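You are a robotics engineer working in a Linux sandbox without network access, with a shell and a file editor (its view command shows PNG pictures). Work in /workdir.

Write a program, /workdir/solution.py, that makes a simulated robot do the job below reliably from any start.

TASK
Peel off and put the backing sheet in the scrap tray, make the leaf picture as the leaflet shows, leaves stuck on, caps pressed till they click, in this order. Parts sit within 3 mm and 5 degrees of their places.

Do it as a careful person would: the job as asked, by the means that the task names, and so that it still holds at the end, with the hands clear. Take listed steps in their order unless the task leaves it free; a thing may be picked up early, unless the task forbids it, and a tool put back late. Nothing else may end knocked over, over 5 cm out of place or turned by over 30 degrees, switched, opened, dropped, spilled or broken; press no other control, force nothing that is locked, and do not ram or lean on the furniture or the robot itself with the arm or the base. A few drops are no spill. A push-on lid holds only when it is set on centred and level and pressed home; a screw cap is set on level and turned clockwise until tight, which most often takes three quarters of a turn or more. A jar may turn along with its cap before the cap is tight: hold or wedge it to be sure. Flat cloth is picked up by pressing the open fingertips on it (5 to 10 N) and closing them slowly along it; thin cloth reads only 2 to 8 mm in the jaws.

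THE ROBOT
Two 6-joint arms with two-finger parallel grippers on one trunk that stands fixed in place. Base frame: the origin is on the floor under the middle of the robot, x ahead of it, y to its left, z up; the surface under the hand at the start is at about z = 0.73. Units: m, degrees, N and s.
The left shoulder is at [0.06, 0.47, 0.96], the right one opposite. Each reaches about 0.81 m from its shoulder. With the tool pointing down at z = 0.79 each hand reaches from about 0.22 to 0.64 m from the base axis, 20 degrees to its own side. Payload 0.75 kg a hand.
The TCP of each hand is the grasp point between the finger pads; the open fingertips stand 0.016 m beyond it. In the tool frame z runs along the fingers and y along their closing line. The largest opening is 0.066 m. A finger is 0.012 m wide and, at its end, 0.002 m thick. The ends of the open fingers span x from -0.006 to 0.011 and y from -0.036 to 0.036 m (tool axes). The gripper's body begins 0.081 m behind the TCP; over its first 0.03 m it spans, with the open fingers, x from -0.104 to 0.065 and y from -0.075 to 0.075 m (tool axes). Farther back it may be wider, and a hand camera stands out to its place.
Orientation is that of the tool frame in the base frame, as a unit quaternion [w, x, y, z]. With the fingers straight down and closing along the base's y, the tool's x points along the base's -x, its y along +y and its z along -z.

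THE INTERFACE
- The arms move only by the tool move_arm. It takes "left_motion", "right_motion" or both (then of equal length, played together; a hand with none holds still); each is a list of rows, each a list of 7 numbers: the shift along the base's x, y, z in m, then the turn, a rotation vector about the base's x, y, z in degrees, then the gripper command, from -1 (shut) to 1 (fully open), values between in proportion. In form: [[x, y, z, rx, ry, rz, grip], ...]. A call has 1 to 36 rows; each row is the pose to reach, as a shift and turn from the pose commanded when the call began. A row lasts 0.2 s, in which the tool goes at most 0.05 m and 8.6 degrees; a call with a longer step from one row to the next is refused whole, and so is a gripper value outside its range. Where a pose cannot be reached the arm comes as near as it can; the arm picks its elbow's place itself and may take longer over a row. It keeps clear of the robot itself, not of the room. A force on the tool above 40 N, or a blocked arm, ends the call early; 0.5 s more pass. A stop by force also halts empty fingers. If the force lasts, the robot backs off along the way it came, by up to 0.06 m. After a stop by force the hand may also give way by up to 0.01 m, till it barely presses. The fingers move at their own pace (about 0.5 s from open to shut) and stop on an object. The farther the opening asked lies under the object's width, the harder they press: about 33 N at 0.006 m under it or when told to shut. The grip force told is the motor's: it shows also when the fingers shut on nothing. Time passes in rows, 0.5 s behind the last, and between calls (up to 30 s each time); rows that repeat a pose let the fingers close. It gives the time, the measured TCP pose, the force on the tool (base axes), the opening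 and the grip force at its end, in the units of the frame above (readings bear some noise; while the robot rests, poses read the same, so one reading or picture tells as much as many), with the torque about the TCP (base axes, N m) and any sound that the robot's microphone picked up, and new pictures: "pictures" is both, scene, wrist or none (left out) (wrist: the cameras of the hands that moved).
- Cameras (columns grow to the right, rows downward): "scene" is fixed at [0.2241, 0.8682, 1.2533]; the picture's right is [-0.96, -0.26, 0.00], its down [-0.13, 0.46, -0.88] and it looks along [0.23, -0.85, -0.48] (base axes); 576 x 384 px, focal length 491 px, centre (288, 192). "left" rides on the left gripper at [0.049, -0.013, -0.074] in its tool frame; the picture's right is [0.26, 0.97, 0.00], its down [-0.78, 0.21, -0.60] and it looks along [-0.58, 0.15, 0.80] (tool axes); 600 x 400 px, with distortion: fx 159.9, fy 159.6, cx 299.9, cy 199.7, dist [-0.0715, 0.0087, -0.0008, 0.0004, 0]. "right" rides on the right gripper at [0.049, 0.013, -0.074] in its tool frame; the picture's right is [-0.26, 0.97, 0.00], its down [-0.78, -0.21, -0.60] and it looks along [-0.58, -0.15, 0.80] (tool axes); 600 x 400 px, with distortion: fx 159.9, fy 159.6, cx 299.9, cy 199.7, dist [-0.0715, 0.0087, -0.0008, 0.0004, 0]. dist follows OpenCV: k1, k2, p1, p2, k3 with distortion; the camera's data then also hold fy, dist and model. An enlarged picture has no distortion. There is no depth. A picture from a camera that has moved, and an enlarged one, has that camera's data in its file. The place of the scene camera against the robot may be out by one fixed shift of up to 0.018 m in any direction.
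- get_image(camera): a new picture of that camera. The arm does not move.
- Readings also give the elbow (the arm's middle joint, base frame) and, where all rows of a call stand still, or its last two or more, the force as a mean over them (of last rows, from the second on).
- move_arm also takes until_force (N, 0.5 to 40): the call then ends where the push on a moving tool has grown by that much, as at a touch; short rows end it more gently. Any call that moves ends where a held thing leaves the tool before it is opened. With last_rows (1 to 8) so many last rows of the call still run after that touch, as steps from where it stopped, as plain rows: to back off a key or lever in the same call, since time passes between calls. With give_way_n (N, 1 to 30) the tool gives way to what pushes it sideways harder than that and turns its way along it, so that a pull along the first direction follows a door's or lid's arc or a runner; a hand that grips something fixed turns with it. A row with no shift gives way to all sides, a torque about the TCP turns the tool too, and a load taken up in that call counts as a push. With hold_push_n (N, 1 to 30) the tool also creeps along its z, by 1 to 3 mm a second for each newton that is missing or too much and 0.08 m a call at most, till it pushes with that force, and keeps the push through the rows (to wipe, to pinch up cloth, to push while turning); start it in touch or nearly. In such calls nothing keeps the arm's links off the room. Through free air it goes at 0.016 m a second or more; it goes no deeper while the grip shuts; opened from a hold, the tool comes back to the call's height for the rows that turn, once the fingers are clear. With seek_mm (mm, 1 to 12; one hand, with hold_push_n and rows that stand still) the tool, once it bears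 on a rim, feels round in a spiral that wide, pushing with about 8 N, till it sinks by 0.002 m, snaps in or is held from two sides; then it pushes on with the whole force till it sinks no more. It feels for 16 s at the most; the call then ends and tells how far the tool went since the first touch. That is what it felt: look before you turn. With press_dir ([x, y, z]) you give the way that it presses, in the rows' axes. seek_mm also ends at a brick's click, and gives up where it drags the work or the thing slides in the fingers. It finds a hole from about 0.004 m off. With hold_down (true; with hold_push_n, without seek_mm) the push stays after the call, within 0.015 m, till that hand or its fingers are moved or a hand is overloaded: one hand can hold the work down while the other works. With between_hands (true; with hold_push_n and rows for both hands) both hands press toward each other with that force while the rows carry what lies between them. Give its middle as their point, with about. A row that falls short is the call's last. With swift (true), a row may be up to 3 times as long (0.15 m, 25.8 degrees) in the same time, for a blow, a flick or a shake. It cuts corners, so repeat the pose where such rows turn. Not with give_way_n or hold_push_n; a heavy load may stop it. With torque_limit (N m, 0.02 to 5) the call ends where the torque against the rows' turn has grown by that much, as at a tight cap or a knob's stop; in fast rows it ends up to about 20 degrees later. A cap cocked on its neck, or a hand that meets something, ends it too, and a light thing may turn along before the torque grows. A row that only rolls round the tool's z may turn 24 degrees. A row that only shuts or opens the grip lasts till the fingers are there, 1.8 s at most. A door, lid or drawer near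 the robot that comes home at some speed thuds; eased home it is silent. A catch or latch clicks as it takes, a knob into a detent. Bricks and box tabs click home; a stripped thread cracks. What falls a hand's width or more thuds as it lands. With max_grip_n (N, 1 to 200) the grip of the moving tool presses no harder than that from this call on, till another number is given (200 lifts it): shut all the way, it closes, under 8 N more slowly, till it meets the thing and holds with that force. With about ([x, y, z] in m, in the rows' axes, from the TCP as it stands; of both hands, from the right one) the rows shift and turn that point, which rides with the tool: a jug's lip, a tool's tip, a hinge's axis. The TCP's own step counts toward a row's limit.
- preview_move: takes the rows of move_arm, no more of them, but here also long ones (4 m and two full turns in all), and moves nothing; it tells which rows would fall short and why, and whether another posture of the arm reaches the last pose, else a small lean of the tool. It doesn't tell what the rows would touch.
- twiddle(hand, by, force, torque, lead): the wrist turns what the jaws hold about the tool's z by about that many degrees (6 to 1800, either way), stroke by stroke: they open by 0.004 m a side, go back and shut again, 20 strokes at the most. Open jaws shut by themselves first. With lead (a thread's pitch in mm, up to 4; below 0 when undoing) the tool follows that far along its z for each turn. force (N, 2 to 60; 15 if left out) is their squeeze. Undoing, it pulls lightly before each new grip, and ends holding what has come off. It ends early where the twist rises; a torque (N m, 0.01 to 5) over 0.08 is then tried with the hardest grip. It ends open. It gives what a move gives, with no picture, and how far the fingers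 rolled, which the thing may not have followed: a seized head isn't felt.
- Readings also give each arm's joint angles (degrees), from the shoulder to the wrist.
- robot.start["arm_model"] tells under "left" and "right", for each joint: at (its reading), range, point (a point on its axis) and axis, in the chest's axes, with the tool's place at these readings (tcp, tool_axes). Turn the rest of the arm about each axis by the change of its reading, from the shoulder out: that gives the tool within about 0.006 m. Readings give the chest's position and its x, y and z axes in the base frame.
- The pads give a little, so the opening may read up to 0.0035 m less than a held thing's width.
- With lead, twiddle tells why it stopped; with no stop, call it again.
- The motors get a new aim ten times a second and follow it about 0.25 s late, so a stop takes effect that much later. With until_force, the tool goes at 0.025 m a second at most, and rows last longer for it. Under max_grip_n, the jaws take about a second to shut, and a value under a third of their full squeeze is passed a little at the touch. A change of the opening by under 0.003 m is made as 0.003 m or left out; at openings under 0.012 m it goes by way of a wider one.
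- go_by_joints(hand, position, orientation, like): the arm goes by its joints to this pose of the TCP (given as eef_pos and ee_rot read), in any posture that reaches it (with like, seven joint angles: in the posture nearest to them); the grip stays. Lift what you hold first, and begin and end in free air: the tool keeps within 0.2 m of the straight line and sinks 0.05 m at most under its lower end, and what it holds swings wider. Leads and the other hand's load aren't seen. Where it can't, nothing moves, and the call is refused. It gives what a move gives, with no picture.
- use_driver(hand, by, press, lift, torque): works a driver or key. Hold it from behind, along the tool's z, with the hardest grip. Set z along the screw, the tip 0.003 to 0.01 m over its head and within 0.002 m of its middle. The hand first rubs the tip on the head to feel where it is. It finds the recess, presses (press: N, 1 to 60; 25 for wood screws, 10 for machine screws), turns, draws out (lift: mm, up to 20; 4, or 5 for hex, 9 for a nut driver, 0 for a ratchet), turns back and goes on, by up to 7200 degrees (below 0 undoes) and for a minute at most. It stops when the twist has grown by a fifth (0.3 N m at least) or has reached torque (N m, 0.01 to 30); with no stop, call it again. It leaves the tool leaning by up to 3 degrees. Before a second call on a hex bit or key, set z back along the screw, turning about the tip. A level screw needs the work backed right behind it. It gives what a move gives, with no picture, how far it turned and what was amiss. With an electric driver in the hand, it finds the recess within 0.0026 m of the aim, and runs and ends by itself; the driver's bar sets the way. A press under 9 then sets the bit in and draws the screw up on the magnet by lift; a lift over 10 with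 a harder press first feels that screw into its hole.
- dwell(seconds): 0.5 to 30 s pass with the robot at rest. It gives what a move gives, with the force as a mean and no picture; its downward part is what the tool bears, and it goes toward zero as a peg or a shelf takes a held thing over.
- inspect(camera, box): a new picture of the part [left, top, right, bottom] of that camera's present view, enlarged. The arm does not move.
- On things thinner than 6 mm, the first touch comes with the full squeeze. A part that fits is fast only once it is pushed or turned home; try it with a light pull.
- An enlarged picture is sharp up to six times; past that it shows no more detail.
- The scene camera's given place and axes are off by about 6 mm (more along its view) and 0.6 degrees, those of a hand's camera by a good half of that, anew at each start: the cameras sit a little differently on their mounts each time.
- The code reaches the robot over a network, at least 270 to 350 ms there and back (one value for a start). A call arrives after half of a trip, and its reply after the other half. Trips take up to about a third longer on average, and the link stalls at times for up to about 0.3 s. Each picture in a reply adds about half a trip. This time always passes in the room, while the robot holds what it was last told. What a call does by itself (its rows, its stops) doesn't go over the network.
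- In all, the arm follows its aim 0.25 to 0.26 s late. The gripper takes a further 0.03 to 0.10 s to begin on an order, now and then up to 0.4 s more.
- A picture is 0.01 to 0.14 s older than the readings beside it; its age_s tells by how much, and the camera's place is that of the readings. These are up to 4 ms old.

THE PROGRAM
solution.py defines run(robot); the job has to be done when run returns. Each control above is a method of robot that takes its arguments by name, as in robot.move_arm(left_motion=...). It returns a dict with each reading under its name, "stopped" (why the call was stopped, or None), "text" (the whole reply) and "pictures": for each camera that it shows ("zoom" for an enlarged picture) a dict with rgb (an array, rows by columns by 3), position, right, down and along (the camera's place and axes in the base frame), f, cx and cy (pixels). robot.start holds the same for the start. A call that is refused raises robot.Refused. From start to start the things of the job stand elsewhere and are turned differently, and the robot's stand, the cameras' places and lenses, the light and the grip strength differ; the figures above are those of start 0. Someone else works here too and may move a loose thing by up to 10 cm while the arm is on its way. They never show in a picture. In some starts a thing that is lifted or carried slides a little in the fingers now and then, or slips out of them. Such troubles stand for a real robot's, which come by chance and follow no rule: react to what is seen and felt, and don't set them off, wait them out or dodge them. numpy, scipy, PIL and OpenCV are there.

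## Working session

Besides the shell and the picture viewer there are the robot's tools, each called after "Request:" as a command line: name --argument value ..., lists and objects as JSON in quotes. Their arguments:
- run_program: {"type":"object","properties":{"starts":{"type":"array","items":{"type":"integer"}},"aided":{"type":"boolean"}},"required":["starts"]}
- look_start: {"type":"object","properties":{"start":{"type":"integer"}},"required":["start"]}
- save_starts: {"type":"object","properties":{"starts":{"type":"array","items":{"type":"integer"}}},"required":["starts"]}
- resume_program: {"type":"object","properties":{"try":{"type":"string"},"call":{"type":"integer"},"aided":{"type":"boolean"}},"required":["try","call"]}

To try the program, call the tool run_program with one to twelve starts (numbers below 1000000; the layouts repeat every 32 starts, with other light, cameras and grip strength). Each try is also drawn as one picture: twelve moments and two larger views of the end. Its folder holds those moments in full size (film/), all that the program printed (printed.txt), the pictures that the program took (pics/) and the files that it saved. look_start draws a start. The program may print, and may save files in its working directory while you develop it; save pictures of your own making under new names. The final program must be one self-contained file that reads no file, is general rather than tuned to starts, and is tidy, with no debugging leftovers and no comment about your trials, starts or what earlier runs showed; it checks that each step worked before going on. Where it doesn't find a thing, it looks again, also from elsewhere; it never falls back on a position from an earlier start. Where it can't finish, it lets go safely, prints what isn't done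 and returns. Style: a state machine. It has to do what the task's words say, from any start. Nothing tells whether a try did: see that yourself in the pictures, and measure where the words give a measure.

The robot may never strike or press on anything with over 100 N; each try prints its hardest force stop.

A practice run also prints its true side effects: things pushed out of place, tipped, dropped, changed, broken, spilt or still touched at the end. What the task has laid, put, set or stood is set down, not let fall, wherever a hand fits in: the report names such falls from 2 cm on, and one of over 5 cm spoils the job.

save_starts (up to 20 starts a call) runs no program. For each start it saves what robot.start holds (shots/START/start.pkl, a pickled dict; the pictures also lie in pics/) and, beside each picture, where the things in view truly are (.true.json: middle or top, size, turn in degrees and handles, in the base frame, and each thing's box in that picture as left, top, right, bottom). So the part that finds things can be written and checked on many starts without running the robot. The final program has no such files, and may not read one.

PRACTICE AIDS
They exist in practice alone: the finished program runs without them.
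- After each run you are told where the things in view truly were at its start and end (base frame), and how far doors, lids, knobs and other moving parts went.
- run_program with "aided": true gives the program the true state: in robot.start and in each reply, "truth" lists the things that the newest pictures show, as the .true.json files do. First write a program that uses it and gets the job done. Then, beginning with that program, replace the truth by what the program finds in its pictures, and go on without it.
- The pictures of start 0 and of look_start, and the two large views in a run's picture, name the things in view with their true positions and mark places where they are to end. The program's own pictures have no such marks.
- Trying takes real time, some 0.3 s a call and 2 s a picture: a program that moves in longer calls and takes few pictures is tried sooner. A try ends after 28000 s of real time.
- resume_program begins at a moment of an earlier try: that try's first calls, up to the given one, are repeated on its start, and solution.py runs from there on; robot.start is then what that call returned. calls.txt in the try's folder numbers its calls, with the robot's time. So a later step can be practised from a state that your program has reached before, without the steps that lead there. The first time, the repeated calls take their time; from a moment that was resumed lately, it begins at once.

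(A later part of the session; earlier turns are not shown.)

```bash
cd /workdir; cat src/e_hand.py
```

```text
# ---------------------------------------------------------------- the hands

OFFSET_SIGMA = np.array([2.5, 1.2, 1.8, 3.0, 2.0, 2.5]) * DEG
PLAY_SIGMA = np.array([0.08, 0.2, 0.2, 0.25, 0.3, 0.4]) * DEG
SHIFT_SIGMA = np.array([0.015, 0.015, 0.004])
SCATTER = np.array([0.055, 0.13, 0.25, 0.1, 0.18, 0.12]) * DEG
STIFFNESS = np.array([2.5, 4.5, 4.8, 1.2, 2.6, 1.0]) / DEG
FINGER_BOX = [210, 100, 390, 220]
TRUNK_X = 0.148
HAND_CORNERS = np.array([(0.094, 0.025, -0.092), (0.094, -0.025, -0.092), (0.028, 0.102, -0.07),
                         (0.028, -0.102, -0.07), (0.053, 0, -0.185)])


class Link:
    """The robot, its newest readings, and how many clicks it has heard."""

    def __init__(self, robot):
        self.robot = robot
        self.readings = dict(robot.start)
        self.clicks = 0

    def call(self, control, **arguments):
        try:
            reply = getattr(self.robot, control)(**arguments)
        except self.robot.Refused as refusal:
            raise Setback(f"the robot refused {control}: {refusal}")
        self.readings.update(reply)
        self.clicks += any(line.startswith("heard") and ("snap" in line or "click" in line)
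                           for line in reply["text"].splitlines())
        return reply


def friction(joints):
    """How far each joint trails its aim while it slides."""
    reach = np.sin(joints[1] + 0.2) + np.sin(joints[1] + joints[2])
    return np.array([0.12, 0.2 + 0.43 * reach, 0.5, 0.17, 0.25, 0.12]) * DEG - 0.8 * SCATTER


def between(start, end, shares, point):
    """Tool poses that take a point of the tool straight from start to end, never turning to face the robot."""
    a, b = heading_of(start), heading_of(end)
    first, last = turn(-UP * a) @ start.R, turn(-UP * b) @ end.R
    axes = turn(times(a + shares * (b - a), UP)) @ turn(times(shares, turn_of(last @ first.T))) @ first
    return Pose(start(point) + times(shares, end(point) - start(point)), axes) @ Pose(-point)


class Hand:
    """One arm with its gripper and camera.

    The joints' readings are off by a fixed part and by play; both are estimated from pictures, so that
    pose is where the tool truly is. The joints are soft: each is aimed ahead by its friction and by its sag,
    which is learnt from the readings. hold is the pose of the held part in the tool frame."""

    def __init__(self, link, side):
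        self.link, self.side, self.sign = link, side, np.sign(SHOULDER[side][1])
        self.mount, self.wide, self.calibrated, self.located = None, None, False, False
        self.error = np.zeros(15)
        self.covariance = np.diag(np.r_[OFFSET_SIGMA, PLAY_SIGMA, SHIFT_SIGMA] ** 2)
        self.joints = self.aim = joints_of(side, self._read_pose())
        self.sag = np.zeros(6)
        self.opening = OPENING
        self.held, self.hold = None, None

    def reading(self, name):
        return self.link.readings[f"{self.side}_{name}"]

    def _read_pose(self):
        return Pose(self.reading("eef_pos"), Rotation.from_quat(np.roll(self.reading("ee_rot"), -1)).as_matrix())

    @property
    def gap(self):
        return self.reading("finger_gap")

    @property
    def pose(self):
        return chain_of(self.side, self.joints + self.error[:6] + self.error[6:12])[0].shifted(self.error[12:])

    def joints_for(self, tool):
        return joints_of(self.side, tool.shifted(-self.error[12:])) - self.error[:6] - self.error[6:12]

    def strain(self, tools):
        """0 where the arm takes a pose with ease, 1 at the limit of a joint or close to the trunk."""
        joints = self.joints_for(tools)
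        _, shoulder, elbow, roll, pitch, twist = np.moveaxis(joints, -1, 0) / DEG
        room = chain_of(self.side, joints)[0][..., None](HAND_CORNERS)[..., 0].min(-1) - TRUNK_X
        beyond = length(tools((0, 0, -HAND_LENGTH)) - SHOULDER[self.side]) - 0.59
        return np.max([abs(twist) / 1500, (shoulder - 52) / 16, (55 - elbow) / 27, (elbow - 140) / 25, (abs(roll) - 40) / 40,
                       (25 - pitch) / 13, (pitch - 100) / 20, (abs(twist) - 135) / 30, (0.04 - room) / 0.03,
                       (abs(heading_of(tools)) / DEG - 85) / 45], 0) + 30 * np.maximum(beyond, 0)

    def _moved_to(self, joints):
        """Takes new joint readings; the further a joint went, the less is known of its play."""
        travel = np.abs(joints - self.joints)
        kept = np.exp(-travel / (3 * DEG))
        fade = np.r_[np.ones(6), kept, np.ones(3)]
        noise = np.r_[travel * 0.002 * DEG, PLAY_SIGMA ** 2 * (1 - kept ** 2), np.zeros(3)]
        self.error = self.error * fade
        self.covariance = self.covariance * np.outer(fade, fade) + np.diag(noise)
        self.joints = joints

    def _play(self, aims, **options):
        """Runs rows that take the joints' aim through these values."""
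        start, tools = chain_of(self.side, self.aim)[0], chain_of(self.side, aims)[0]
        twists = np.array([np.zeros(6)] + [tools[row] - start for row in range(len(aims))])
        rows = []
        for last, twist in zip(twists, twists[1:]):
            count = int(max(length((twist - last)[:3]) / 0.045, length((twist - last)[3:]) / (8 * DEG))) + 1
            rows += [[*t[:3], *t[3:] / DEG, 2 * self.opening / OPENING - 1]
                     for t in np.linspace(last, twist, count + 1)[1:]]
        reply = self.link.call("move_arm", **{f"{self.side}_motion": np.array(rows).tolist()}, **options)
        self._moved_to(joints_of(self.side, self._read_pose()))
        self.aim = self.joints if reply["stopped"] else aims[-1]
        if reply["stopped"]:
            raise Setback(f"the {self.side} arm was stopped: {reply['stopped']}")
        return reply

    def _drive(self, path, trust, loads=0.0, **options):
        """Takes the joints along the path, aiming ahead of each moving one by its friction and its load."""
        here, lead, aims = self.joints, np.zeros(6), []
        for joints in path:
            going = np.abs(joints - here) > 0.01 * DEG
            lead = np.where(going, np.sign(joints - here) * friction(joints), lead)
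            here = np.where(going, joints, here)
            aims.append(here + self.sag + lead)
        reply = self._play(np.array(aims) + loads / STIFFNESS, **options)
        if "out of reach" in reply["text"]:
            self.aim = self.joints + self.sag
        else:
            self.sag = self.sag + trust * (here - self.joints)
        return reply

    def move(self, *goals, step=0.02, trust=0.9):
        """Takes the fingertips along straight lines through the goals, easing into each."""
        path, start = [], self.pose
        for goal in goals:
            swing = abs(heading_of(goal) - heading_of(start)) + length(goal.R[2] - start.R[2])
            count = int(max(length(goal.p - start.p) / step, swing / (6 * DEG))) + 1
            shares = np.r_[np.arange(1, count), count - np.array([0.4, 0.12, 0])] / count
            path += list(self.joints_for(between(start, goal, shares, FINGER_TIP)))
            start = goal
        for rows in np.array_split(path, len(path) // (9 if self.held else 22) + 1):
            self._drive(rows, trust)

    def miss(self, goal, point):
        """The shift of a point of the tool, and the turn, that are left to go."""
        return np.r_[goal(point) - self.pose(point), (goal - self.pose)[3:]]

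    def nudge(self, goal, point, weights, trust=0.35):
        """One small step toward the goal, made with as few joints as will do: each brings its scatter."""
        pose, jacobian = chain_of(self.side, self.joints)
        effect = np.vstack([jacobian[:3] + np.cross(jacobian[3:].T, pose.R @ point).T, jacobian[3:]]) / weights[:, None]
        wanted, best = self.miss(goal, point) / weights, (np.inf, None)
        for used in np.ndindex((2,) * 6):
            columns = effect * used
            step = np.linalg.solve(columns.T @ columns + 1000 * np.eye(6), columns.T @ wanted)
            left = length(wanted - effect @ step)
            cost = left ** 2 + 100 * max(left - 0.7, 0) + np.sum((columns * SCATTER) ** 2)
            if cost < best[0]:
                best = (cost, step)
        return self._drive([self.joints + best[1]], trust)

    def settle(self, goal, point=FINGER_TIP, across=0.0007, height=0.001, angle=1.0 * DEG):
        """Steps a point of the tool to the goal, within these tolerances; gives up early if it bears on something."""
        weights, sag = np.array([across, across, height, angle, angle, angle]), self.sag
        for count in range(12):
            if length(self.miss(goal, point) / weights) < 1:
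                return
            if count > 2 and self.miss(goal, point)[2] < -0.0045:
                break
            self.nudge(goal, point, weights)
        self.sag = sag
        if length(self.miss(goal, point) / weights) > 3:
            raise Setback(f"the {self.side} hand doesn't get where it should")

    def press(self, goal, point, force):
        """Goes toward the goal and then builds up a downward push at a point of the tool."""
        path = self.joints_for(between(self.pose, goal, np.minimum(np.arange(1, 9) / 3, 1), point))
        pose, jacobian = chain_of(self.side, path[-1])
        load = jacobian.T @ np.r_[-UP, np.cross(pose.R @ point, -UP)]
        return self._drive(path, 0, times(force * np.clip((np.arange(8) - 2) / 4, 0, 1), load))

    def relax(self):
        return self._drive([self.joints] * 2, 0)

    def open_to(self, gap):
        if gap != self.opening:
            self.opening = gap
            self.relax()

    def _placed(self, view):
        view.pose = self.pose @ self.mount.pose @ Pose(R=self.wide.told.R.T @ view.told.R)
        for solid in finger_solids(self.gap):
            view.hide(self.pose(solid))
        return view

    def _enlarged(self, box):
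        return View(self.link.call("inspect", camera=self.side, box=[int(v) for v in box])["pictures"]["zoom"])

    def picture(self):
        self.wide = View(self._drive([self.joints], 0, pictures="wrist")["pictures"][self.side])
        self.mount = self.mount or Body(self._read_pose().inverse() @ self.wide.told, spread_of(0.006, 0.007))
        return self._placed(self.wide)

    def zoom(self, points):
        """An enlarged picture that shows the points; it follows a plain picture from the same place."""
        pixels = np.clip(self.wide.project(points), 0, self.wide.size)
        low, high = pixels.min(0), pixels.max(0)
        half = np.clip(np.max((high - low) / self.wide.size) * 0.5, 1 / 12, 0.35) * self.wide.size
        middle = np.clip((low + high) / 2, half, self.wide.size - half)
        return self._placed(self._enlarged(np.r_[middle - half, middle + half]))

    def calibrate(self):
        """Finds how the camera sits on the hand, from where it sees the fingertips."""
        self.picture()
        view = self._enlarged(FINGER_BOX)
        view.pose = self.mount.pose @ Pose(R=self.wide.told.R.T @ view.told.R)
        mount, fingers = Body(self.mount.pose, self.mount.spread), Body(Pose(), outline=finger_edges(self.gap))
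        fit_edges([view], [fingers], mount, tries=80)
        if fingers.match > 0.8:
            self.mount, self.calibrated = mount, True
        return self.calibrated

    def doubt(self, share):
        """Forgets a share of what is known about the arm's errors."""
        self.covariance = self.covariance + np.diag((share * np.r_[OFFSET_SIGMA, PLAY_SIGMA, SHIFT_SIGMA]) ** 2)

    def fit(self, views, bodies, screens=(), tries=16):
        """Fits the bodies and this hand's own pose to its views."""
        jacobian = chain_of(self.side, self.joints)[1]
        root = np.linalg.cholesky(self.covariance)
        carrier = Body(self.pose, np.hstack([jacobian, jacobian, np.eye(6, 3)]) @ root)
        step, covariance = fit_edges(views, bodies, carrier, screens, tries)
        self.error = self.error + root @ step
        self.covariance = root @ covariance @ root.T + np.diag(np.r_[np.zeros(6), (PLAY_SIGMA / 4) ** 2, np.zeros(3)])
```

```bash
cd /workdir; cat src/b_vision.py src/c_grip.py; cat c10.py vv.py dbg.py
```

```text
# ---------------------------------------------------------------- pictures

def disc(radius):
    return cv2.getStructuringElement(cv2.MORPH_ELLIPSE, (2 * radius + 1,) * 2)


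class View:
    """One picture with its lens; pose is the camera's (x right, y down, z along).

    Colours have a fourth channel, blue against red, which shadows leave alone."""

    def __init__(self, picture):
        rgb = picture["rgb"].astype(np.float32)
        self.colour = np.dstack([rgb, np.minimum(150 * (rgb[..., 2] + 6) / (rgb[..., 0] + 6), 255)])
        self.focal = np.array([picture["f"], picture.get("fy", picture["f"])], float)
        self.centre = np.array([picture["cx"], picture["cy"]], float) - 0.5
        self.dist = np.array(picture.get("dist", np.zeros(5)), float)
        self.size = np.array(rgb.shape[1::-1])
        u, _, v = np.linalg.svd(np.array([picture["right"], picture["down"], picture["along"]]).T)
        self.pose = self.told = Pose(picture["position"], u @ v)
        self.hidden = np.zeros(rgb.shape[:2], np.uint8)

    def project(self, points):
        local = (points - self.pose.p) @ self.pose.R
        z = np.maximum(local[..., 2], np.maximum(length(local[..., :2]) / 3.2, 1e-6))
        x, y = local[..., 0] / z, local[..., 1] / z
        k1, k2, p1, p2, k3 = self.dist
        r2 = x * x + y * y
        k = 1 + r2 * (k1 + r2 * (k2 + r2 * k3))
        return np.stack([x * k + 2 * p1 * x * y + p2 * (r2 + 2 * x * x),
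                         y * k + 2 * p2 * x * y + p1 * (r2 + 2 * y * y)], -1) * self.focal + self.centre

    def shows(self, pixels, margin=3):
        inside = np.all((pixels >= margin) & (pixels <= self.size - 1 - margin), axis=-1)
        at = np.clip(pixels, 0, self.size - 1).astype(int)
        return inside & (self.hidden[at[..., 1], at[..., 0]] == 0)

    def sample(self, pixels, speck=0):
        """Colours at a grid of pixels, with light specks up to this many pixels wide taken out."""
        brush = disc(min(int(speck / 2), 15))
        at = pixels.astype(np.float32)
        return cv2.remap(cv2.morphologyEx(self.colour, cv2.MORPH_OPEN, brush), at[..., 0], at[..., 1],
                         cv2.INTER_LINEAR, borderMode=cv2.BORDER_REPLICATE)

    def from_above(self, centre, half, cell):
        """A level square of points round the centre, their colours, and which of them are in sight."""
        run = np.arange(-half, half, cell)
        points = centre + lattice(run, run)
        pixels = self.project(points)
        return points, self.sample(pixels), self.shows(pixels)

    def hide(self, corners, margin=0.002):
        """Masks the convex body with these corners."""
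        shares = np.linspace(0, 1, 7)[:, None, None, None]
        pixels = self.project(corners[:, None] * shares + corners * (1 - shares)).reshape(-1, 2)
        hull = cv2.convexHull(np.clip(pixels, -3000, 3000).astype(np.int32))
        cv2.fillConvexPoly(self.hidden, hull, 1)
        width = 2 * margin * self.focal[0] / max(length(corners - self.pose.p).mean(), 0.08)
        cv2.polylines(self.hidden, [hull], True, 1, max(1, int(width)))


class Edges:
    """Points on a body's edges, with their direction and outward side."""

    def __init__(self, points, tangents, outward):
        self.points = np.reshape(points, (-1, 3))
        self.tangents, self.outward = (np.broadcast_to(a, self.points.shape) for a in (tangents, outward))

    @staticmethod
    def joined(pieces):
        return Edges(*map(np.vstack, zip(*((e.points, e.tangents, e.outward) for e in pieces))))

    def __len__(self):
        return len(self.points)

    def __getitem__(self, keep):
        return Edges(self.points[keep], self.tangents[keep], self.outward[keep])

    def placed(self, pose):
        return Edges(pose(self.points), self.tangents @ pose.R.T, self.outward @ pose.R.T)


class Body:
    """Something with a pose to be fitted; spread holds the twists (columns) of one standard deviation.

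    It may ride on a base. Its colour, weighted by a row of contrast, grows outward across its edges.
    Light markings on it are up to speck wide."""

    half, speck = 0.1, 0.0
    contrast = np.array([[0.4, 0.4, 0.2, 0.0]])

    def __init__(self, pose=None, spread=np.zeros((6, 0)), outline=None):
        self.base, self.local, self.spread, self.outline = None, pose, spread, outline
        self.support, self.in_sight = 0.0, 0

    @property
    def pose(self):
        return self.base.pose @ self.local if self.base else self.local

    @pose.setter
    def pose(self, pose):
        self.local = self.base.pose.inverse() @ pose if self.base else pose

    @property
    def match(self):
        """The share of the edges in sight that the last fit found."""
        return self.support / max(self.in_sight, 12)

    def put(self, pose, spread, base=None):
        self.base = base
        self.pose, self.spread = pose, spread

    def loosen(self, spread):
        axes, sizes, _ = np.linalg.svd(np.hstack([self.spread, spread]), full_matrices=False)
        self.spread = (axes * sizes)[:, sizes > 1e-7]

    def silhouette(self, eye):
        """Its edges as seen from the eye, both in its own frame."""
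        return self.outline

    def covers(self, points, eye):
        """Which of the points it hides from the eye."""
        return np.zeros(len(points), bool)

    def edges_in(self, view, others=()):
        """The edges that show in the view, no more than one to a few pixels."""
        edges = self.silhouette(self.pose.inverse()(view.pose.p)).placed(self.pose)
        pixels = view.project(edges.points)
        large = self.half * view.focal[0] > 8 * length(self.pose.p - view.pose.p)
        apart = np.isin(np.arange(len(edges)), np.unique(pixels // 3 @ [1, 10000], return_index=True)[1])
        edges = edges[view.shows(pixels) & apart & large]
        for other in others:
            if other is not self and len(edges):
                edges = edges[~other.covers(edges.points, view.pose.p)]
        return edges


def spread_of(shift=0.0, angle=0.0):
    """Spread with independent shifts along and turns about the outer axes."""
    sigma = np.r_[np.broadcast_to(shift, 3), np.broadcast_to(angle, 3)]
    return np.diag(sigma)[:, sigma > 0]


def lying(shift, yaw):
    return spread_of((shift, shift, 0), (0, 0, yaw))


def edge_candidates(view, pixels, normals, contrast, reach, speck):
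    """The four best steps in colour along each normal: their offsets (pixels) and strengths (0 to 1)."""
    offsets = np.arange(-reach - 3, reach + 3.01, 0.5)
    line = pixels[:, None] + offsets[:, None] * normals[:, None]
    aside = 1.2 * np.c_[-normals[:, 1], normals[:, 0]][:, None]
    colours = sum(np.split(view.sample(np.vstack([line - aside, line, line + aside]), speck), 3)) / 3
    slope = 6 * gaussian_filter1d(colours, 1.8, axis=1, order=1)
    step = (slope @ contrast.T).max(-1)
    strength = (slope / (gaussian_filter1d(colours, 3.0, axis=1) + 12) @ contrast.T).max(-1)[:, 6:-6]
    before, here, after = step[:, 5:-7], step[:, 6:-6], step[:, 7:-5]
    peak = (here >= before) & (here > after) & (here > 4) & view.shows(line[:, 6:-6], 1)
    where = offsets[6:-6] + 0.25 * (before - after) / np.minimum(before - 2 * here + after, -1e-6)
    strength = np.where(peak & (strength > 0.08), strength, 0)
    best = np.argsort(-strength, axis=1)[:, :4]
    strength = np.take_along_axis(strength, best, 1)
    return np.take_along_axis(where, best, 1), np.minimum(strength / np.maximum(0.3, 0.6 * strength[:, :1]), 1)


def fit_edges(views, bodies, carrier=None, screens=(), tries=16):
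    """Moves the bodies, and the carrier of the cameras, till their edges lie on those in the views.

    Their poses and spreads are the prior and become the result; screens only hide. Returns the coordinates
    of the carrier's correction along its prior spread, and their covariance."""
    carrier = carrier or Body(Pose())
    everyone = [carrier] + sorted(bodies, key=lambda body: body.base is not None)
    priors = [body.local for body in everyone]
    mounts = [carrier.pose.inverse() @ view.pose for view in views]
    ends = np.cumsum([0] + [body.spread.shape[1] for body in everyone])
    slots = {body: slice(a, b) for body, a, b in zip(everyone, ends, ends[1:])}
    z, covariance = np.zeros(ends[-1]), np.eye(ends[-1])
    rng = np.random.default_rng(0)

    def measure(view, body, edges, narrowing):
        pixels = view.project(edges.points)
        per_metre = np.stack([view.project(edges.points + 1e-5 * e) - pixels for e in np.eye(3)], -1) / 1e-5
        normals = unit(turned(per_metre, edges.tangents))[:, ::-1] * [1, -1]
        normals *= np.sign((normals * turned(per_metre, edges.outward)).sum(1) + 1e-12)[:, None]
        pull = np.einsum("ni,nij->nj", normals, per_metre)
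        rows = np.zeros((len(edges), len(z)))
        for mover, sign in ((carrier, -1), (body, 1), (body.base, 1)):
            if mover in slots:
                rows[:, slots[mover]] = sign * np.c_[pull, np.cross(edges.points - mover.pose.p, pull)] @ mover.spread
        reach = np.clip(2.5 * narrowing * length(rows), 3, 70)
        where, strength = edge_candidates(view, pixels, normals, body.contrast, int(reach.max()),
                                          body.speck * np.median(length(pull)))
        grain = np.maximum(np.clip(view.focal[0] / 700, 0.7, 1.3), length(pull) * (0.0002 + body.speck / 10))
        owner = np.full(len(edges), everyone.index(body))
        return rows, where, strength * (np.abs(where) <= reach[:, None]), reach, grain, owner

    def descend(step):
        for share in (1 / 3, 1 / 4, 1 / 6, 1 / 9, 1 / 14, 1 / 24, 0, 0):
            scale = np.maximum(reach * share, grain)
            fits = strength / (1 + ((where - (rows @ step)[:, None]) / scale[:, None]) ** 2) ** 2
            weighted = rows.T * (fits.max(1) / scale ** 2 / 2)
            information = weighted @ rows + np.eye(len(z))
            step = np.linalg.solve(information, weighted @ where[np.arange(len(rows)), fits.argmax(1)] - z)
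        return fits.max(1).sum() - 0.5 * (z + step) @ (z + step), step, information, fits.max(1)

    for body in bodies:
        body.support, body.in_sight = 0.0, 0
    for narrowing in (1.0, 0.25, 0.0):
        seen = [(view, body, body.edges_in(view, [*bodies, *screens])) for view in views for body in bodies]
        found = [measure(view, body, edges, narrowing) for view, body, edges in seen if len(edges)]
        if not found:
            break
        rows, where, strength, reach, grain, owner = map(np.concatenate, zip(*found))
        starts = [0 * z] + [0.9 * rng.normal(size=len(z)) for _ in range(tries * (narrowing == 1))]
        _, step, information, fits = max(map(descend, starts), key=lambda result: result[0])
        z, covariance = z + step, np.linalg.inv(information)
        for index, (body, prior) in enumerate(zip(everyone, priors)):
            body.local = prior
            body.pose = body.pose.moved(body.spread @ z[slots[body]])
            body.support, body.in_sight = fits[owner == index].sum(), (owner == index).sum()
        for view, mount in zip(views, mounts):
            view.pose = carrier.pose @ mount
    for body, slot in slots.items():
        body.spread = body.spread @ np.linalg.cholesky(covariance[slot, slot])
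    return z[slots[carrier]], covariance[slots[carrier], slots[carrier]]


def peaks(scores, width, least, count):
    """Indices of the highest local maxima."""
    tops = np.argwhere((scores == maximum_filter(scores, width)) & (scores > least))
    return sorted(map(tuple, tops), key=lambda index: -scores[index])[:count]


def search(view, bodies, centre, half, count=3):
    """The likeliest poses, near the centre and on its level, of flat bodies that lie on top of each other."""
    cell, border = bodies[0].half / 28, 42
    points, colours, seen = view.from_above(centre, half + border * cell, cell)
    colours = gaussian_filter(colours, (0.8, 0.8, 0))
    yaws = np.arange(0, bodies[0].symmetry, 5 * DEG)
    size = len(points) - 2 * border
    scores = np.zeros((len(yaws), size, size), np.float32)
    for body in bodies:
        slopes = np.stack(np.gradient(colours, axis=(0, 1))) / (colours + 12) @ body.contrast.T
        steepness = np.hypot(*slopes) + 1e-6
        weight = np.minimum(steepness / 0.1, 1) * seen[..., None]
        responses = [gaussian_filter(maximum_filter((weight * np.maximum(
            np.tensordot(along(way)[:2], slopes, 1) / steepness, 0) ** 6).max(-1), 2), 0.7)
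            for way in np.arange(24) * 15 * DEG]
        outline = body.outline[::len(body.outline) // 120 + 1]
        for score, yaw in zip(scores, yaws):
            edges = outline.placed(Pose.flat(0 * UP, yaw))
            ways = np.round(bearing(edges.outward) / (15 * DEG)).astype(int) % 24
            for way, (i, j) in zip(ways, np.round(edges.points[:, :2] / cell).astype(int) + border):
                score += responses[way][i:i + size, j:j + size] / len(edges) / len(bodies)
    return [Pose.flat(points[i + border, j + border], wrap(yaws[k], bodies[0].symmetry))
            for k, i, j in peaks(scores, (5, 15, 15), 0.2, count)]
# ---------------------------------------------------------------- the gripper

OPENING = 0.066
FINGER_TIP = np.array([0.0034, 0.0, 0.016])
PAD = np.array([(0.0215, 0, -0.046), (0.0082, 0, 0.016), (-0.0014, 0, 0.016), (-0.023, 0, -0.046)])


def finger_edges(gap):
    """The edges of both fingertips that stand against the background, in the tool frame."""
    front, back = PAD[1:3] + LEFT * gap / 2
    lines = ((front, back - front, (0, -1, 1), np.linspace(0.2, 0.8, 6)),
             (back, 0.03 * np.array([-0.345, 0.093, -1]), (-0.5, -1, 0), np.linspace(0.1, 1, 12)),
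             (front + LEFT * 0.0022, 0.03 * np.array([0.207, 0.424, -1]), (1, 0.5, 0.5), np.linspace(0.08, 0.8, 12)))
    return Edges.joined(Edges((start + times(shares, run) + 0.00012 * unit(outward)) * mirror, unit(run) * mirror,
                              unit(outward) * mirror)
                        for start, run, outward, shares in lines for mirror in ([1, 1, 1], [1, -1, 1]))


def finger_solids(gap):
    """Convex pieces that cover both fingers, in the tool frame."""
    blade = [(0.0082, 0, 0.016), (0.0082, 0.0022, 0.016), (-0.0014, 0, 0.016), (-0.0014, 0.0022, 0.016),
             (0.0215, 0.003, -0.046), (0.0215, 0.029, -0.046), (-0.023, 0.006, -0.046), (-0.023, 0.029, -0.046)]
    root = [(x, y, z) for x, z in ((0.018, -0.033), (0.0275, -0.038), (0.031, -0.048), (0.022, -0.072),
                                   (-0.028, -0.072), (-0.022, -0.043)) for y in (0.003, 0.03)]
    return [(piece + LEFT * gap / 2) * [1, side, 1] for piece in (blade, root) for side in (1, -1)]


def gripper_points(gap):
    """Points on the ends of the open fingers and under the far edge of the gripper's body, in the tool frame."""
    return np.array([(PAD[tip] + share * (PAD[root] - PAD[tip]) + LEFT * (gap / 2 + out)) * [1, side, 1]
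                     for tip, root in ((1, 0), (2, 3)) for side in (1, -1)
                     for share, out in ((0, -0.003), (0, 0.0022), (0.1, 0.005), (0.25, 0.009), (0.45, 0.014))]
                    + [(-0.104, y, -0.076) for y in np.linspace(-0.07, 0.07, 11)])


def tips_at(point, heading, tilt=0.0):
    """The tool pose that puts the middle of the fingertips at the point."""
    return Pose(point, tool_axes(heading, tilt)) @ Pose(-FINGER_TIP)


def pad_point(tilt, depth):
    """The middle of the pads, in the tool frame, on the level that lies this far above their lowest corner."""
    axes = tool_axes(0, tilt)
    x, _, z = axes @ PAD.T
    low, level = z.argmin(), z.min() + depth
    return axes.T @ [(np.interp(level, z[low::-1], x[low::-1]) + np.interp(level, z[low:], x[low:])) / 2, 0, level]


def pads_at(point, heading, tilts, depth):
    """Tool poses that centre the pads on the point, with their lowest corner this far under it."""
    middles = np.reshape([pad_point(tilt, depth) for tilt in np.ravel(tilts)], (*np.shape(tilts), 3))
    return Pose(point, tool_axes(heading, tilts)) @ Pose(-middles)
from lab import *
import sys
def told(n,side):
    s=pickle.load(open('shots/%d/start.pkl'%n,'rb'))
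    P=Pose(s[side+'_eef_pos'],Rotation.from_quat(np.roll(s[side+'_ee_rot'],-1)).as_matrix())
    return P.inverse()@View(s['pictures'][side]).told
M={s:told(0,s) for s in ('left','right')}
print([tw(told(n,'right')-M['right']).round(1) for n in (4,29)])
seen=set()
for run in sorted(glob.glob('runs/03[3-9]_*')+glob.glob('runs/04*'),reverse=True):
    st=run.split('start')[1]
    try: R=records(run)
    except Exception: continue
    for rec in R:
        d=rec[1]
        if d.get('bodies')!=[] or np.abs(d['p']).max()>0.1: continue
        side='right' if d['p'][1]>0 else 'left'
        if (st,side) in seen: continue
        seen.add((st,side)); out=[]
        for sig,tries in ((0.003,16),(0.005,80),(0.007,80)):
            v=loadview(rec); v.pose=Pose(M[side].p,M[side].R)
            mount=Body(M[side],spread_of(sig,0.007)); f=Body(Pose(),outline=finger_edges(0.066)); t0=time.time()
            fit_edges([v],[f],mount,tries=tries); out.append('%.2f %s'%(f.match,tw(mount.pose-M[side]).round(1)))
        print(run[5:],side[0],' | '.join(out))
import sys
from lab import *
run=sorted(glob.glob('runs/'+sys.argv[1]))[0]; R=records(run)
idx=eval('np.r_[%s]'%sys.argv[2])
sheet([drawn(loadview(R[i]),'h' in sys.argv[3:],'n' not in sys.argv[3:]) for i in idx if i<len(R)],3 if len(idx) not in (2,4) else 2,scale=.75 if len(idx)>6 else 1)
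# ======== dev helpers
import pickle, time, traceback, builtins
np.set_printoptions(precision=1, suppress=True, linewidth=220)
G = dict(job=None, n=0, calls=0, truth={})
def pr(*a): builtins.print(*a, file=open('out.txt', 'a'))
def print(*a): builtins.print(*a); pr('!!', *a)
def tw(x): return np.r_[x[:3] * 1e3, x[3:] / DEG]
def things(r):
    T = r.get('truth') or []; return T.get('things', T) if isinstance(T, dict) else T
_call0 = Link.call
def _call1(self, control, **a):
    r = _call0(self, control, **a); G['calls'] += 1; G['t'] = r.get('time_s', G.get('t'))
    extra = [l[:200] for l in r['text'].split('\n') if l.startswith(('heard', 'stopped')) or 'out of reach' in l]
    if extra: pr('   REPLY', G['calls'], G['t'], extra)
    if things(r): G['truth'] = things(r)
    return r
Link.call = _call1
def keep(view, bodies):
    G['n'] += 1
    d = dict(rgb=cv2.imencode('.jpg', view.colour[..., :3].astype(np.uint8), [1, 97, cv2.IMWRITE_JPEG_SAMPLING_FACTOR, cv2.IMWRITE_JPEG_SAMPLING_FACTOR_444])[1], focal=view.focal, centre=view.centre, dist=view.dist, p=view.pose.p, R=view.pose.R, hidden=cv2.imencode('.png', view.hidden)[1].ravel(),
             bodies=[(b.name, b.pose.p, b.pose.R, b.base is not None) for b in bodies])
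    pickle.dump((G['n'] - 1, d, [b.edges_in(view, bodies).points.astype(np.float32) for b in bodies]), open('views.pkl', 'ab'))
    return G['n'] - 1
_look0 = Scene.look
def _look1(self, hand, *a):
    p0 = hand.pose; views = _look0(self, hand, *a); B = self.known + ([hand.held] if hand.held else [])
    if hand.held: hand.held.pose = hand.pose @ hand.hold
    for v in views: n = keep(v, B)
    pr('      look', n, hand.side[0], tw(hand.pose - p0), ' '.join('%s%.2f/%d' % (b.name[:3], b.match, b.in_sight) for b in B if b.in_sight > 25 or b is hand.held or b.name == 'pin' and b.in_sight), ('H%s' % tw(hand.hold - G['hold'])) if hand.held and 'hold' in G else '')
    return views
Scene.look = _look1
def rel(S, pose): p = S.mat.pose.inverse() @ pose; return '%s y%.0f l%.0f' % ((p.p * 1e3).round(), p.yaw / DEG, p.lean / DEG)
_find0 = Scene.find
def _find1(self, hand, part, *a):
    t0 = time.time(); ok = _find0(self, hand, part, *a)
    pr('    find' if ok else '      nofind', part.name, ('%.2f/%d %s' % (part.match, part.in_sight, rel(self, part.pose))) if ok else '', '%.1fs' % (time.time() - t0))
    return ok
Scene.find = _find1
_fit0 = fit_edges
def fit_edges(views, bodies, *a, **k):
    r = _fit0(views, bodies, *a, **k)
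    if bodies and type(bodies[0]) is Body: pr('    calib %.2f' % bodies[0].match, keep(views[0], []))
    return r
def logged(cls, name, fmt=lambda *a: ''):
    f0 = getattr(cls, name)
    def f1(self, *a, **k):
        pr(('' if cls is Job else '  ') + name.upper(), 'c%d' % G['calls'], 't%s' % G.get('t'), fmt(self, *a)); return f0(self, *a, **k)
    setattr(cls, name, f1)
for n in ('survey', 'peel', 'lay_leaf', 'lay_frame', 'press_cap', 'centre_panel', 'check'): logged(Job, n)
def wfmt(w, part, way):
    t = way.start @ way.tool; g = (way.goal or way.start) @ way.tool
    return '%s %s cost %.2f tilt %.0f>%.0f head %.0f>%.0f to %s' % (part.name, way.hand.side, way.cost, tilt_of(t) / DEG, tilt_of(g) / DEG, heading_of(t) / DEG, heading_of(g) / DEG, rel(w.scene, way.goal or way.start))
logged(Worker, 'reach_for', wfmt); logged(Worker, 'back_off')
_slide0 = Worker.drag
def _slide1(self, handle, goal, **k):
    G['dragging'] = goal
    try: _slide0(self, handle, goal, **k)
    finally: G['dragging'] = G['loud'] = None
    pr('  SLID', tw(self.scene.panel.pose - goal), now('foil'))
_open0 = Hand.open_to
def _open1(self, gap):
    S = G['job'].scene; d = G.get('dragging') and (gap == 0 or self.opening == 0); p0 = self.pose
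    if d: pr('      before fingers', gap, 'believed', tw(S.panel.pose - G['dragging']), 'hand', p0.p * 1e3, now('foil'))
    _open0(self, gap)
    if d: pr('      after fingers', tw(self.pose - p0), self.gap, now('foil'))
Hand.open_to = _open1
Worker.drag = _slide1
_pick0 = Worker.pick
def _pick1(self, part, way):
    _pick0(self, part, way); G['hold'] = self.hand.hold; pr('    picked gap', self.hand.gap, tw(self.hand.hold - way.tool.inverse()))
Worker.pick = _pick1
_sink0 = Worker._sink
def _sink1(self, goal, *a):
    h = self.hand; m0 = -h.miss(goal, h.hold.p); c = G['calls']; ok = _sink0(self, goal, *a); pr('    sink', G['calls'] - c, tw(m0), tw(-h.miss(goal, h.hold.p))); return ok
Worker._sink = _sink1
_press0 = Hand.press
def _press1(self, goal, point, force):
    r = _press0(self, goal, point, force); pr('     press', force, tw(-self.miss(goal, point)), self.reading('contact_force')); return r
Hand.press = _press1
def now(*names):
    if not things(G['robot'].start): return ''
    r = G['job'].worker.link.call('get_image', camera='scene')
    return ' '.join('%s%s/%.0f/%d' % (t['name'][:4], (np.array(t['centre']) * 1e3), t['yaw'] + 90, t['tilt']) for t in things(r) if 'centre' in t and any(n in t['name'] for n in names))
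_mis0 = Job.misplacement
def _mis1(self, part):
    m = _mis0(self, part); place = self.scene.panel.pose @ part.place; pr('    placed', part.name, '%.2f' % m, tw(part.nearest_to(place) - place)[[0, 1, 5]]); return m
Job.misplacement = _mis1
_nudge0 = Hand.nudge
def _nudge1(self, goal, point, weights, trust=0.35):
    j0, s0 = self.joints, self.sag; r = _nudge0(self, goal, point, weights, trust)
    line = '        nudge miss %s want %s got %s sag %s F %s' % (tw(self.miss(goal, point)), np.round((self.aim - s0 - j0) / DEG * 10), np.round((self.joints - j0) / DEG * 10), np.round(self.sag / DEG * 10), self.reading('contact_force'))
    G.setdefault('nudges', []).append(line)
    if G.get('loud'): pr(line)
    return r
Hand.nudge = _nudge1
_settle0 = Hand.settle
def _settle1(self, goal, point=FINGER_TIP, *a, **k):
    G['nudges'] = ['        start %s joints %s' % (tw(self.miss(goal, point)), self.joints / DEG)]
    try: return _settle0(self, goal, point, *a, **k)
    finally:
        if len(G['nudges']) > 12: pr('      SLOW settle\n' + '\n'.join(G['nudges']))
Hand.settle = _settle1
class Saver(pickle.Pickler):
    def persistent_id(self, o):
        if o is G['robot']: return 'ROBOT'
        if isinstance(o, type) and globals().get(o.__name__) is o and o.__module__ == Job.__module__: return o.__name__
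        if isinstance(o, State): return 'State.' + o.name
        if isinstance(o, np.ndarray) and o.size > 200000: return 'NONE'
class Loader(pickle.Unpickler):
    def persistent_load(self, name): return G['robot'] if name == 'ROBOT' else None if name == 'NONE' else eval(name)
def saving(name):
    f0 = getattr(Job, name)
    def f1(self):
        import gzip
        with gzip.open('state_%04d.pkl' % G['calls'], 'wb', 1) as f: Saver(f).dump(self)
        return f0(self)
    setattr(Job, name, f1)
for n in ('peel', 'lay_leaf', 'lay_frame', 'press_cap', 'centre_panel'): saving(n)
def run(robot):
    G['robot'] = robot; t0 = time.time()
    if globals().get('RESUME'):
        import gzip
        job = Loader(gzip.open('/workdir/runs/%s/state_%04d.pkl' % RESUME)).load(); G['calls'] = RESUME[1]
        job.faults = []; pr('resumed', job.worker.link.readings['time_s'], robot.start['time_s']); job.worker.link.readings.update(robot.start)
    else: job = Job(robot)
    G['job'] = job
    try: job.run()
    except Exception: pr(traceback.format_exc())
    pr('END t', G.get('t'), 'calls', G['calls'], 'real %.0f' % (time.time() - t0), 'cpu %.0f' % time.process_time())
```

```bash
cd /workdir; cat src/h_worker.py
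```

```text
# ---------------------------------------------------------------- looking, taking and putting

CLEAR_Z = 0.805
HOVER = 0.035
REGION_HALF = 0.115
NEAR_REGIONS = [(-0.17, y) for y in (-0.1, -0.31, 0.1, 0.31)]
FAR_REGIONS = [(0.05, y) for y in (0.31, 0.1, -0.1, -0.31)]
PROBES = [0 * UP] * 2 + [0.0018 * along(angle * DEG) for angle in (180, 60, 300, 0, 240, 120)]


class Worker:
    """The two hands at work, one at a time; the other waits at the side."""

    def __init__(self, robot):
        self.link, self.scene = Link(robot), Scene()
        self.hands = self.left, self.right = [Hand(self.link, side) for side in SHOULDER]
        self.planner = Planner(self.scene, self.hands)
        self.hand, self.origin, self.handled = self.left, None, None

    def travel(self, goal):
        """Goes up, across and down."""
        ways = [pose.raised(CLEAR_Z - pose(FINGER_TIP)[2]) for pose in (self.hand.pose, goal)
                if pose(FINGER_TIP)[2] < CLEAR_Z - 0.004]
        self.hand.move(*ways, goal, step=0.035)

    def park(self):
        self.travel(Pose((0.3, 0.44 * self.hand.sign, 0.98), tool_axes(0)))
        self.hand.open_to(OPENING)

    def use(self, hand):
        if hand is not self.hand:
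            self.park()
            self.hand = hand
        if not hand.calibrated:
            self._calibrate()
        if not hand.located:
            self._locate()
        return hand

    def _calibrate(self):
        """Tries the fingertips against one background after another."""
        hand = self.hand
        for heading, tilt in ((30, 25), (0, 0), (55, 40), (-20, 45), (10, -15)):
            self.travel(tips_at((0.38, 0.42 * hand.sign, 1.0), hand.sign * heading * DEG, tilt * DEG))
            if hand.calibrate():
                return
        raise Setback(f"the {hand.side} camera doesn't make out the fingertips")

    def _locate(self):
        """Finds the mat, or once that is known, the hand's own place against it."""
        hand, scene = self.hand, self.scene
        for x, y, heading in ((0.4, 0.07, -12), (0.35, 0.16, -25), (0.45, -0.03, -5), (0.42, 0.2, -10)):
            if scene.known:
                x, y = scene.mat.pose((x - 0.53, y * hand.sign, 0))[:2] * [1, hand.sign]
            self.travel(tips_at((x, y * hand.sign, 1.0), heading * hand.sign * DEG, 12 * DEG))
            if scene.known or scene.find_mat(hand):
                scene.look(hand, scene.mat.surroundings(0.02))
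                if scene.mat.match > 0.5 and scene.mat.in_sight > 100:
                    hand.located = True
                    return
        raise Setback(f"the {hand.side} camera doesn't find the mat")

    def view(self, point, distance, slant, *focus):
        """Looks at a point from this far, and from about this far off the vertical, where things don't glare."""
        headings = HEADINGS[7:-7, None]
        tools = Pose(point, tool_axes(headings, TILTS)) @ Pose(np.array([0.085, 0, -1]) * distance - [0.049, 0, -0.074])
        costs = [2 * hand.strain(tools) + np.abs(TILTS + 5 * DEG - slant) + 0.1 * np.abs(headings)
                 + 0.6 * length(point - SHOULDER[hand.side]) + 0.08 * (hand is not self.hand) for hand in self.hands]
        hand, heading, tilt = lowest(costs)
        self.use(self.hands[hand])
        self.travel(tools[heading, tilt])
        self.hand.open_to(OPENING)
        return self.scene.look(self.hand, *focus)

    def sweep(self, parts, centres, distance=0.27, slant=22 * DEG):
        """Looks round each centre in turn, till all the parts are found."""
        scene = self.scene
        for centre in centres:
            missing = [part for part in parts if part not in scene.known]
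            if not missing:
                return
            wide, close = self.view(centre, distance, slant, centre + CORNERS * REGION_HALF)
            for part in missing:
                view, half = (wide, 0.3) if part.half > 0.05 else (close, REGION_HALF)
                if not scene.find(self.hand, part, view, centre, half) and part in scene.caps:
                    break

    def regions(self, places):
        return [self.scene.mat.pose((x, y, 0)) for x, y in places]

    def require(self, part):
        """Looks for a part that isn't known: where it was last, then everywhere, then from elsewhere."""
        last = [np.r_[part.pose.p[:2], MAT_Z]] if part.local else []
        for distance, slant in ((0.24, 22 * DEG), (0.3, 34 * DEG), (0.22, -8 * DEG)):
            self.sweep([part], last, distance, slant)
        for distance, slant in ((0.24, 26 * DEG), (0.22, 5 * DEG)):
            self.sweep([part], self.regions(NEAR_REGIONS + FAR_REGIONS), distance, slant)
        if part not in self.scene.known:
            raise Setback(f"the {part.name} is nowhere to be seen")

    def look_at_panel(self, *focus):
        """A look before something is put on the panel, or done to it."""
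        before, views = self.scene.panel.pose, self.scene.look(self.hand, *focus)
        if not self.scene.find_panel(views[0]):
            raise Setback("the panel doesn't show where it was")
        if length(self.scene.panel.pose.p - before.p) > 0.015:
            raise Setback("the panel has been moved")
        return views

    def reach_for(self, part, way):
        """Brings the open fingers round the part."""
        if way.cost >= IMPOSSIBLE:
            self.scene.doubt(part)
            raise Setback(f"no hand can take the {part.name} where it should go")
        hand, scene = self.use(way.hand), self.scene
        self.travel((way.start @ way.tool).raised(HOVER))
        self.handled = part
        hand.open_to(part.gap)
        if part.base:
            self.look_at_panel(part.surroundings(0.015))
        elif not scene.find(hand, part, scene.look(hand, part.surroundings(0.02))[1], way.start.p, 0.02, [way.start]):
            raise Setback(f"the {part.name} isn't where it was")
        change = part.nearest_to(way.start) - way.start
        if length(change[:3]) > 0.012 or length(change[3:]) > 20 * DEG:
            raise Setback(f"the {part.name} lies otherwise than it seemed")
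        for height in (0.012, 0):
            tool = (part.nearest_to(way.start) @ way.tool).raised(height)
            hand.move(tool.raised(0.002))
            hand.settle(tool, across=0.0012, height=0.001 + height / 5, angle=1.5 * DEG)
            scene.look(hand, (hand.pose @ way.tool.inverse()).p + CORNERS * min(part.half + 0.008, 0.06))
            if part.in_sight > 20 and part.match < 0.2:
                scene.doubt(part)
                raise Setback(f"the {part.name} isn't under the fingers")
        hand.settle(part.nearest_to(way.start) @ way.tool, across=0.0015, height=0.001, angle=2 * DEG)
        return hand

    def pick(self, part, way):
        hand = self.reach_for(part, way)
        self.origin = part.nearest_to(way.start)
        hand.open_to(0)
        self.scene.forget(part)
        part.put(self.origin, spread_of())
        if hand.gap < 0.006 and part is not self.scene.sheet:
            raise Setback(f"the fingers missed the {part.name}")
        hand.held, hand.hold = part, part.gripped(hand.pose.inverse() @ self.origin)

    def over(self, target, height=0.0):
        """The tool pose that has the held part this far over the target."""
        return (target.pose @ self.hand.hold.inverse()).raised(height)

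    def landing(self, target, height):
        """The same, but if the part has slid up between the fingertips, it is their height that counts."""
        tool = self.over(target)
        tips = tool(np.vstack([PAD[1:3] + side * LEFT * self.hand.gap / 2 for side in (1, -1)]))
        return tool.raised(height + max(np.max(self.scene.floor(tips) - tips[:, 2]), 0))

    def carry(self, target):
        """Lifts the held part just over all that is in the way, and takes it over the target."""
        hand, part = self.hand, self.hand.held
        start, goal = (hand.pose @ hand.hold).p, target.pose.p
        level = self.scene.floor(np.linspace(start, goal, 40), 1.2 * part.half + 0.012).max() + part.thick + 0.013
        hand.move(hand.pose.raised(max(level - start[2], 0.004)))
        hand.move(self.over(target, level - goal[2]))

    def look_at_held(self, target):
        hand = self.hand
        hand.held.pose = hand.pose @ hand.hold
        focus = hand.held.close_ups(hand.pose(hand.mount.pose.p))
        views = self.look_at_panel(*focus) if target.base else self.scene.look(hand, *focus)
        if hand.held.in_sight > 20 and hand.held.match < 0.2:
            raise Setback(f"the {hand.held.name} has shifted in the fingers")
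        return views

    def set_down(self, target):
        """Lowers the held part onto the target and lets go."""
        hand = self.hand
        for height in (0.009, 0.003):
            self.look_at_held(target)
            if height > 0.005:
                hand.move(self.landing(target, height + 0.002))
            hand.settle(self.landing(target, height), hand.hold.p, across=0.0008, height=0.001 + height / 5)
        hand.settle(self.landing(target, 0.0004), hand.hold.p, across=0.0007, height=0.0009)
        self.let_go()

    def let_go(self):
        hand, part = self.hand, self.hand.held
        hand.relax()
        part.put(hand.pose @ hand.hold, spread_of())
        hand.held = None
        hand.open_to(part.gap)
        hand.move(hand.pose.raised(0.025))

    def shift(self, part, way):
        """Puts the part down elsewhere on the board."""
        self.pick(part, way)
        target = Body(way.goal)
        self.carry(target)
        self.set_down(target)
        view = self.scene.look(self.hand, part.surroundings(0.03))[1]
        self.scene.find(self.hand, part, view, part.pose.p, 0.03, [part.pose])
        self.require(part)

    def fetch(self, part, base, place):
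        """Takes the part and carries it over a place on the base, by way of a stop if that is easier."""
        way = self.planner.way(part, base.pose @ place)
        if way.cost > DETOUR + 0.2 and part.half < 0.05:
            stop, cost = self.planner.relay(part, base.pose @ place)
            if cost < way.cost:
                self.shift(part, self.planner.way(part, stop))
                way = self.planner.way(part, base.pose @ place)
        target = Body()
        target.put(way.goal, spread_of(), base)
        self.pick(part, way)
        self.carry(target)
        return target

    def thread(self, target, depth):
        """Feels the held part down over pins that enter it by this depth. Returns the tool pose that seats it.

        If they block it, the height at which they do tells how far the pictures err along the line of sight."""
        hand, bias = self.hand, 0 * UP
        angle = min(0.0008 / hand.held.half, 1.5 * DEG)
        for probe in PROBES:
            aside = bias + turn(UP * heading_of(hand.pose)) @ probe
            for _ in range(3):
                hand.settle(self.over(target, depth + 0.004).shifted(aside), hand.hold.p, 0.0006, 0.0012, angle)
                before = self.over(target) - hand.pose
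                self.look_at_held(target)
                if length((self.over(target) - hand.pose - before)[:2]) < 0.0004:
                    break
            seated = self.over(target).shifted(aside)
            height = self._sink(seated, angle)
            if height < 0.0033:
                return seated
            sight = target.pose.p - hand.wide.pose.p
            bias = sight / sight[2] * np.clip(bias[2] + height - depth, 0, 0.003)
            hand.relax()
            hand.move(seated.raised(height + 0.004), trust=0.3)
        raise Setback(f"the {hand.held.name} doesn't go over the pin")

    def _sink(self, goal, angle):
        """Lowers the held part in small steps, as far as it goes with ease. Returns its height over the goal."""
        hand, lead = self.hand, 0.002
        weights = np.array([0.0005, 0.0005, 0.0007, angle, angle, angle])
        height = -hand.miss(goal, hand.hold.p)[2]
        while height > 0.0012 and lead < 0.006:
            hand.nudge(goal.raised(height - lead), hand.hold.p, weights, trust=0)
            height, before = -hand.miss(goal, hand.hold.p)[2], height
            lead = max(lead + 0.0011 - (before - height), 0.002)
        return height

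    def slide(self, slide):
        for handle, goal in slide.legs:
            self.drag(handle, goal)

    def drag(self, handle, goal, exactly=False):
        """Slides the panel to the goal by a pin or by the frame."""
        panel, way = self.scene.panel, self.planner.way(handle, goal @ handle.local, dragged=True)
        hand = self.reach_for(handle, way)
        hand.open_to(0)
        if hand.gap < 0.002:
            raise Setback(f"the fingers missed the {handle.name}")
        start, sag = handle.nearest_to(way.start), hand.sag
        hold = handle.gripped(hand.pose.inverse() @ start) @ start.inverse() @ panel.pose
        tool = (goal @ hold.inverse()).raised(0.0005)
        try:
            hand.move(tool, step=0.008, trust=0.7)
            if exactly:
                hand.settle(tool, hold.p, 0.001, 0.002, 0.7 * DEG)
        finally:
            panel.put((hand.pose @ hold).levelled(panel.top), lying(0.003, 3 * DEG))
            handle.loosen(handle.play)
            hand.sag = sag
        hand.relax()
        hand.open_to(handle.gap)
        hand.move(hand.pose.raised(2 * HOVER))
        self.look_at_panel()

    def back_off(self):
        """Leaves the hand empty and clear of everything; a part that it holds goes back where it was."""
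        hand, part = self.hand, self.hand.held
        if part and (hand.gap > 0.004 or part is self.scene.sheet):
            try:
                self.carry(Body(self.origin))
                hand.move(self.landing(Body(self.origin), 0.003))
                hand.settle(self.landing(Body(self.origin), 0.002), hand.hold.p, 0.002, 0.0015, 3 * DEG)
            except Setback as setback:
                print(f"Setback: {setback}")
        if part:
            part.put(hand.pose @ hand.hold, spread_of())
            hand.held = None
        if hand.opening == 0:
            hand.open_to(self.handled.gap)
        hand.move(hand.pose.raised(max(CLEAR_Z + 0.02 - hand.pose(FINGER_TIP)[2], 0.002)))
        self.scene.panel.loosen(lying(0.002, 1 * DEG))
```

```bash
cd /workdir; python vv.py 045_start97 0,7,8,9,10,11 n; cat lab.py
```

```text
import glob,pickle,json,time
for _f in sorted(glob.glob('/workdir/src/[a-y]_*.py')): exec(compile(open(_f).read(),_f,'exec'))
from PIL import Image
np.set_printoptions(precision=2,suppress=True,linewidth=200)
COL=[(255,0,255),(0,255,0),(255,255,0),(0,255,255),(255,0,0)]*9
def dots(im,view,pts):
    for p,col in zip(pts,COL):
        uv=view.project(p)
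        for u in uv[view.shows(uv)]: cv2.circle(im,(int(u[0]*8+.5),int(u[1]*8+.5)),6,col,-1,cv2.LINE_AA,3)
    return im
def rgb(v): return np.ascontiguousarray(v.colour[...,:3].astype(np.uint8))
def show(view,bodies=()): return dots(rgb(view),view,[b.edges_in(view,bodies).points for b in bodies])
def sheet(ims,cols=3,out='/tmp/m.png',scale=1):
    ims=[cv2.resize(i,None,fx=scale,fy=scale,interpolation=cv2.INTER_AREA) if scale!=1 else i for i in ims]
    h=max(i.shape[0] for i in ims); w=max(i.shape[1] for i in ims); M=np.zeros((h*-(-len(ims)//cols),w*cols,3),np.uint8)
    for k,i in enumerate(ims): M[k//cols*h:,k%cols*w:][:i.shape[0],:i.shape[1]]=i
    Image.fromarray(M).save(out)
def tw(x): return np.r_[x[:3]*1e3,x[3:]/DEG]
def loadview(rec):
    tag,d,pts=rec
    im=d['rgb'] if d['rgb'].ndim==3 else cv2.imdecode(d['rgb'],1)
    v=View(dict(rgb=im,f=1,cx=0,cy=0,right=[1,0,0],down=[0,1,0],along=[0,0,1],position=[0,0,0]))
    v.focal,v.centre,v.dist=d['focal'],d['centre'],d['dist']; v.pose=Pose(d['p'],d['R'])
    h=d['hidden']; v.hidden=cv2.imdecode(h,0) if h[1]==80 else np.unpackbits(h)[:v.size.prod()].reshape(v.size[::-1]); v.tag=tag; v.pts=pts; v.d=d; return v
def records(run):
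    out=[]; f=open(run+'/views.pkl','rb')
    while True:
        try: r=pickle.load(f)
        except EOFError: return out
        out+= r if isinstance(r,list) else [r]
def drawn(v,hid=False,dot=True):
    im=rgb(v)
    if hid: cv2.drawContours(im,cv2.findContours(v.hidden,cv2.RETR_LIST,cv2.CHAIN_APPROX_SIMPLE)[0],-1,(0,120,255))
    if dot: dots(im,v,v.pts)
    cv2.putText(im,str(v.tag),(4,14),0,.5,(0,0,0),3); cv2.putText(im,str(v.tag),(4,14),0,.5,(255,255,255),1)
    return im
def scene_of(v):
    S=Scene(); z=spread_of(); pools={}
    for b in [S.mat,S.panel,S.sheet,S.tray,S.frame]+S.leaves+S.pins+S.caps: pools.setdefault(b.name,[]).append(b)
    for name,p,R,based in v.d['bodies']:
        b=pools[name].pop(0); S.note(b,Pose(p,R),z,S.panel if based else None)
    for p in (S.board,S.stands): p.put(S.mat.pose@p.place,z)
    return S
```

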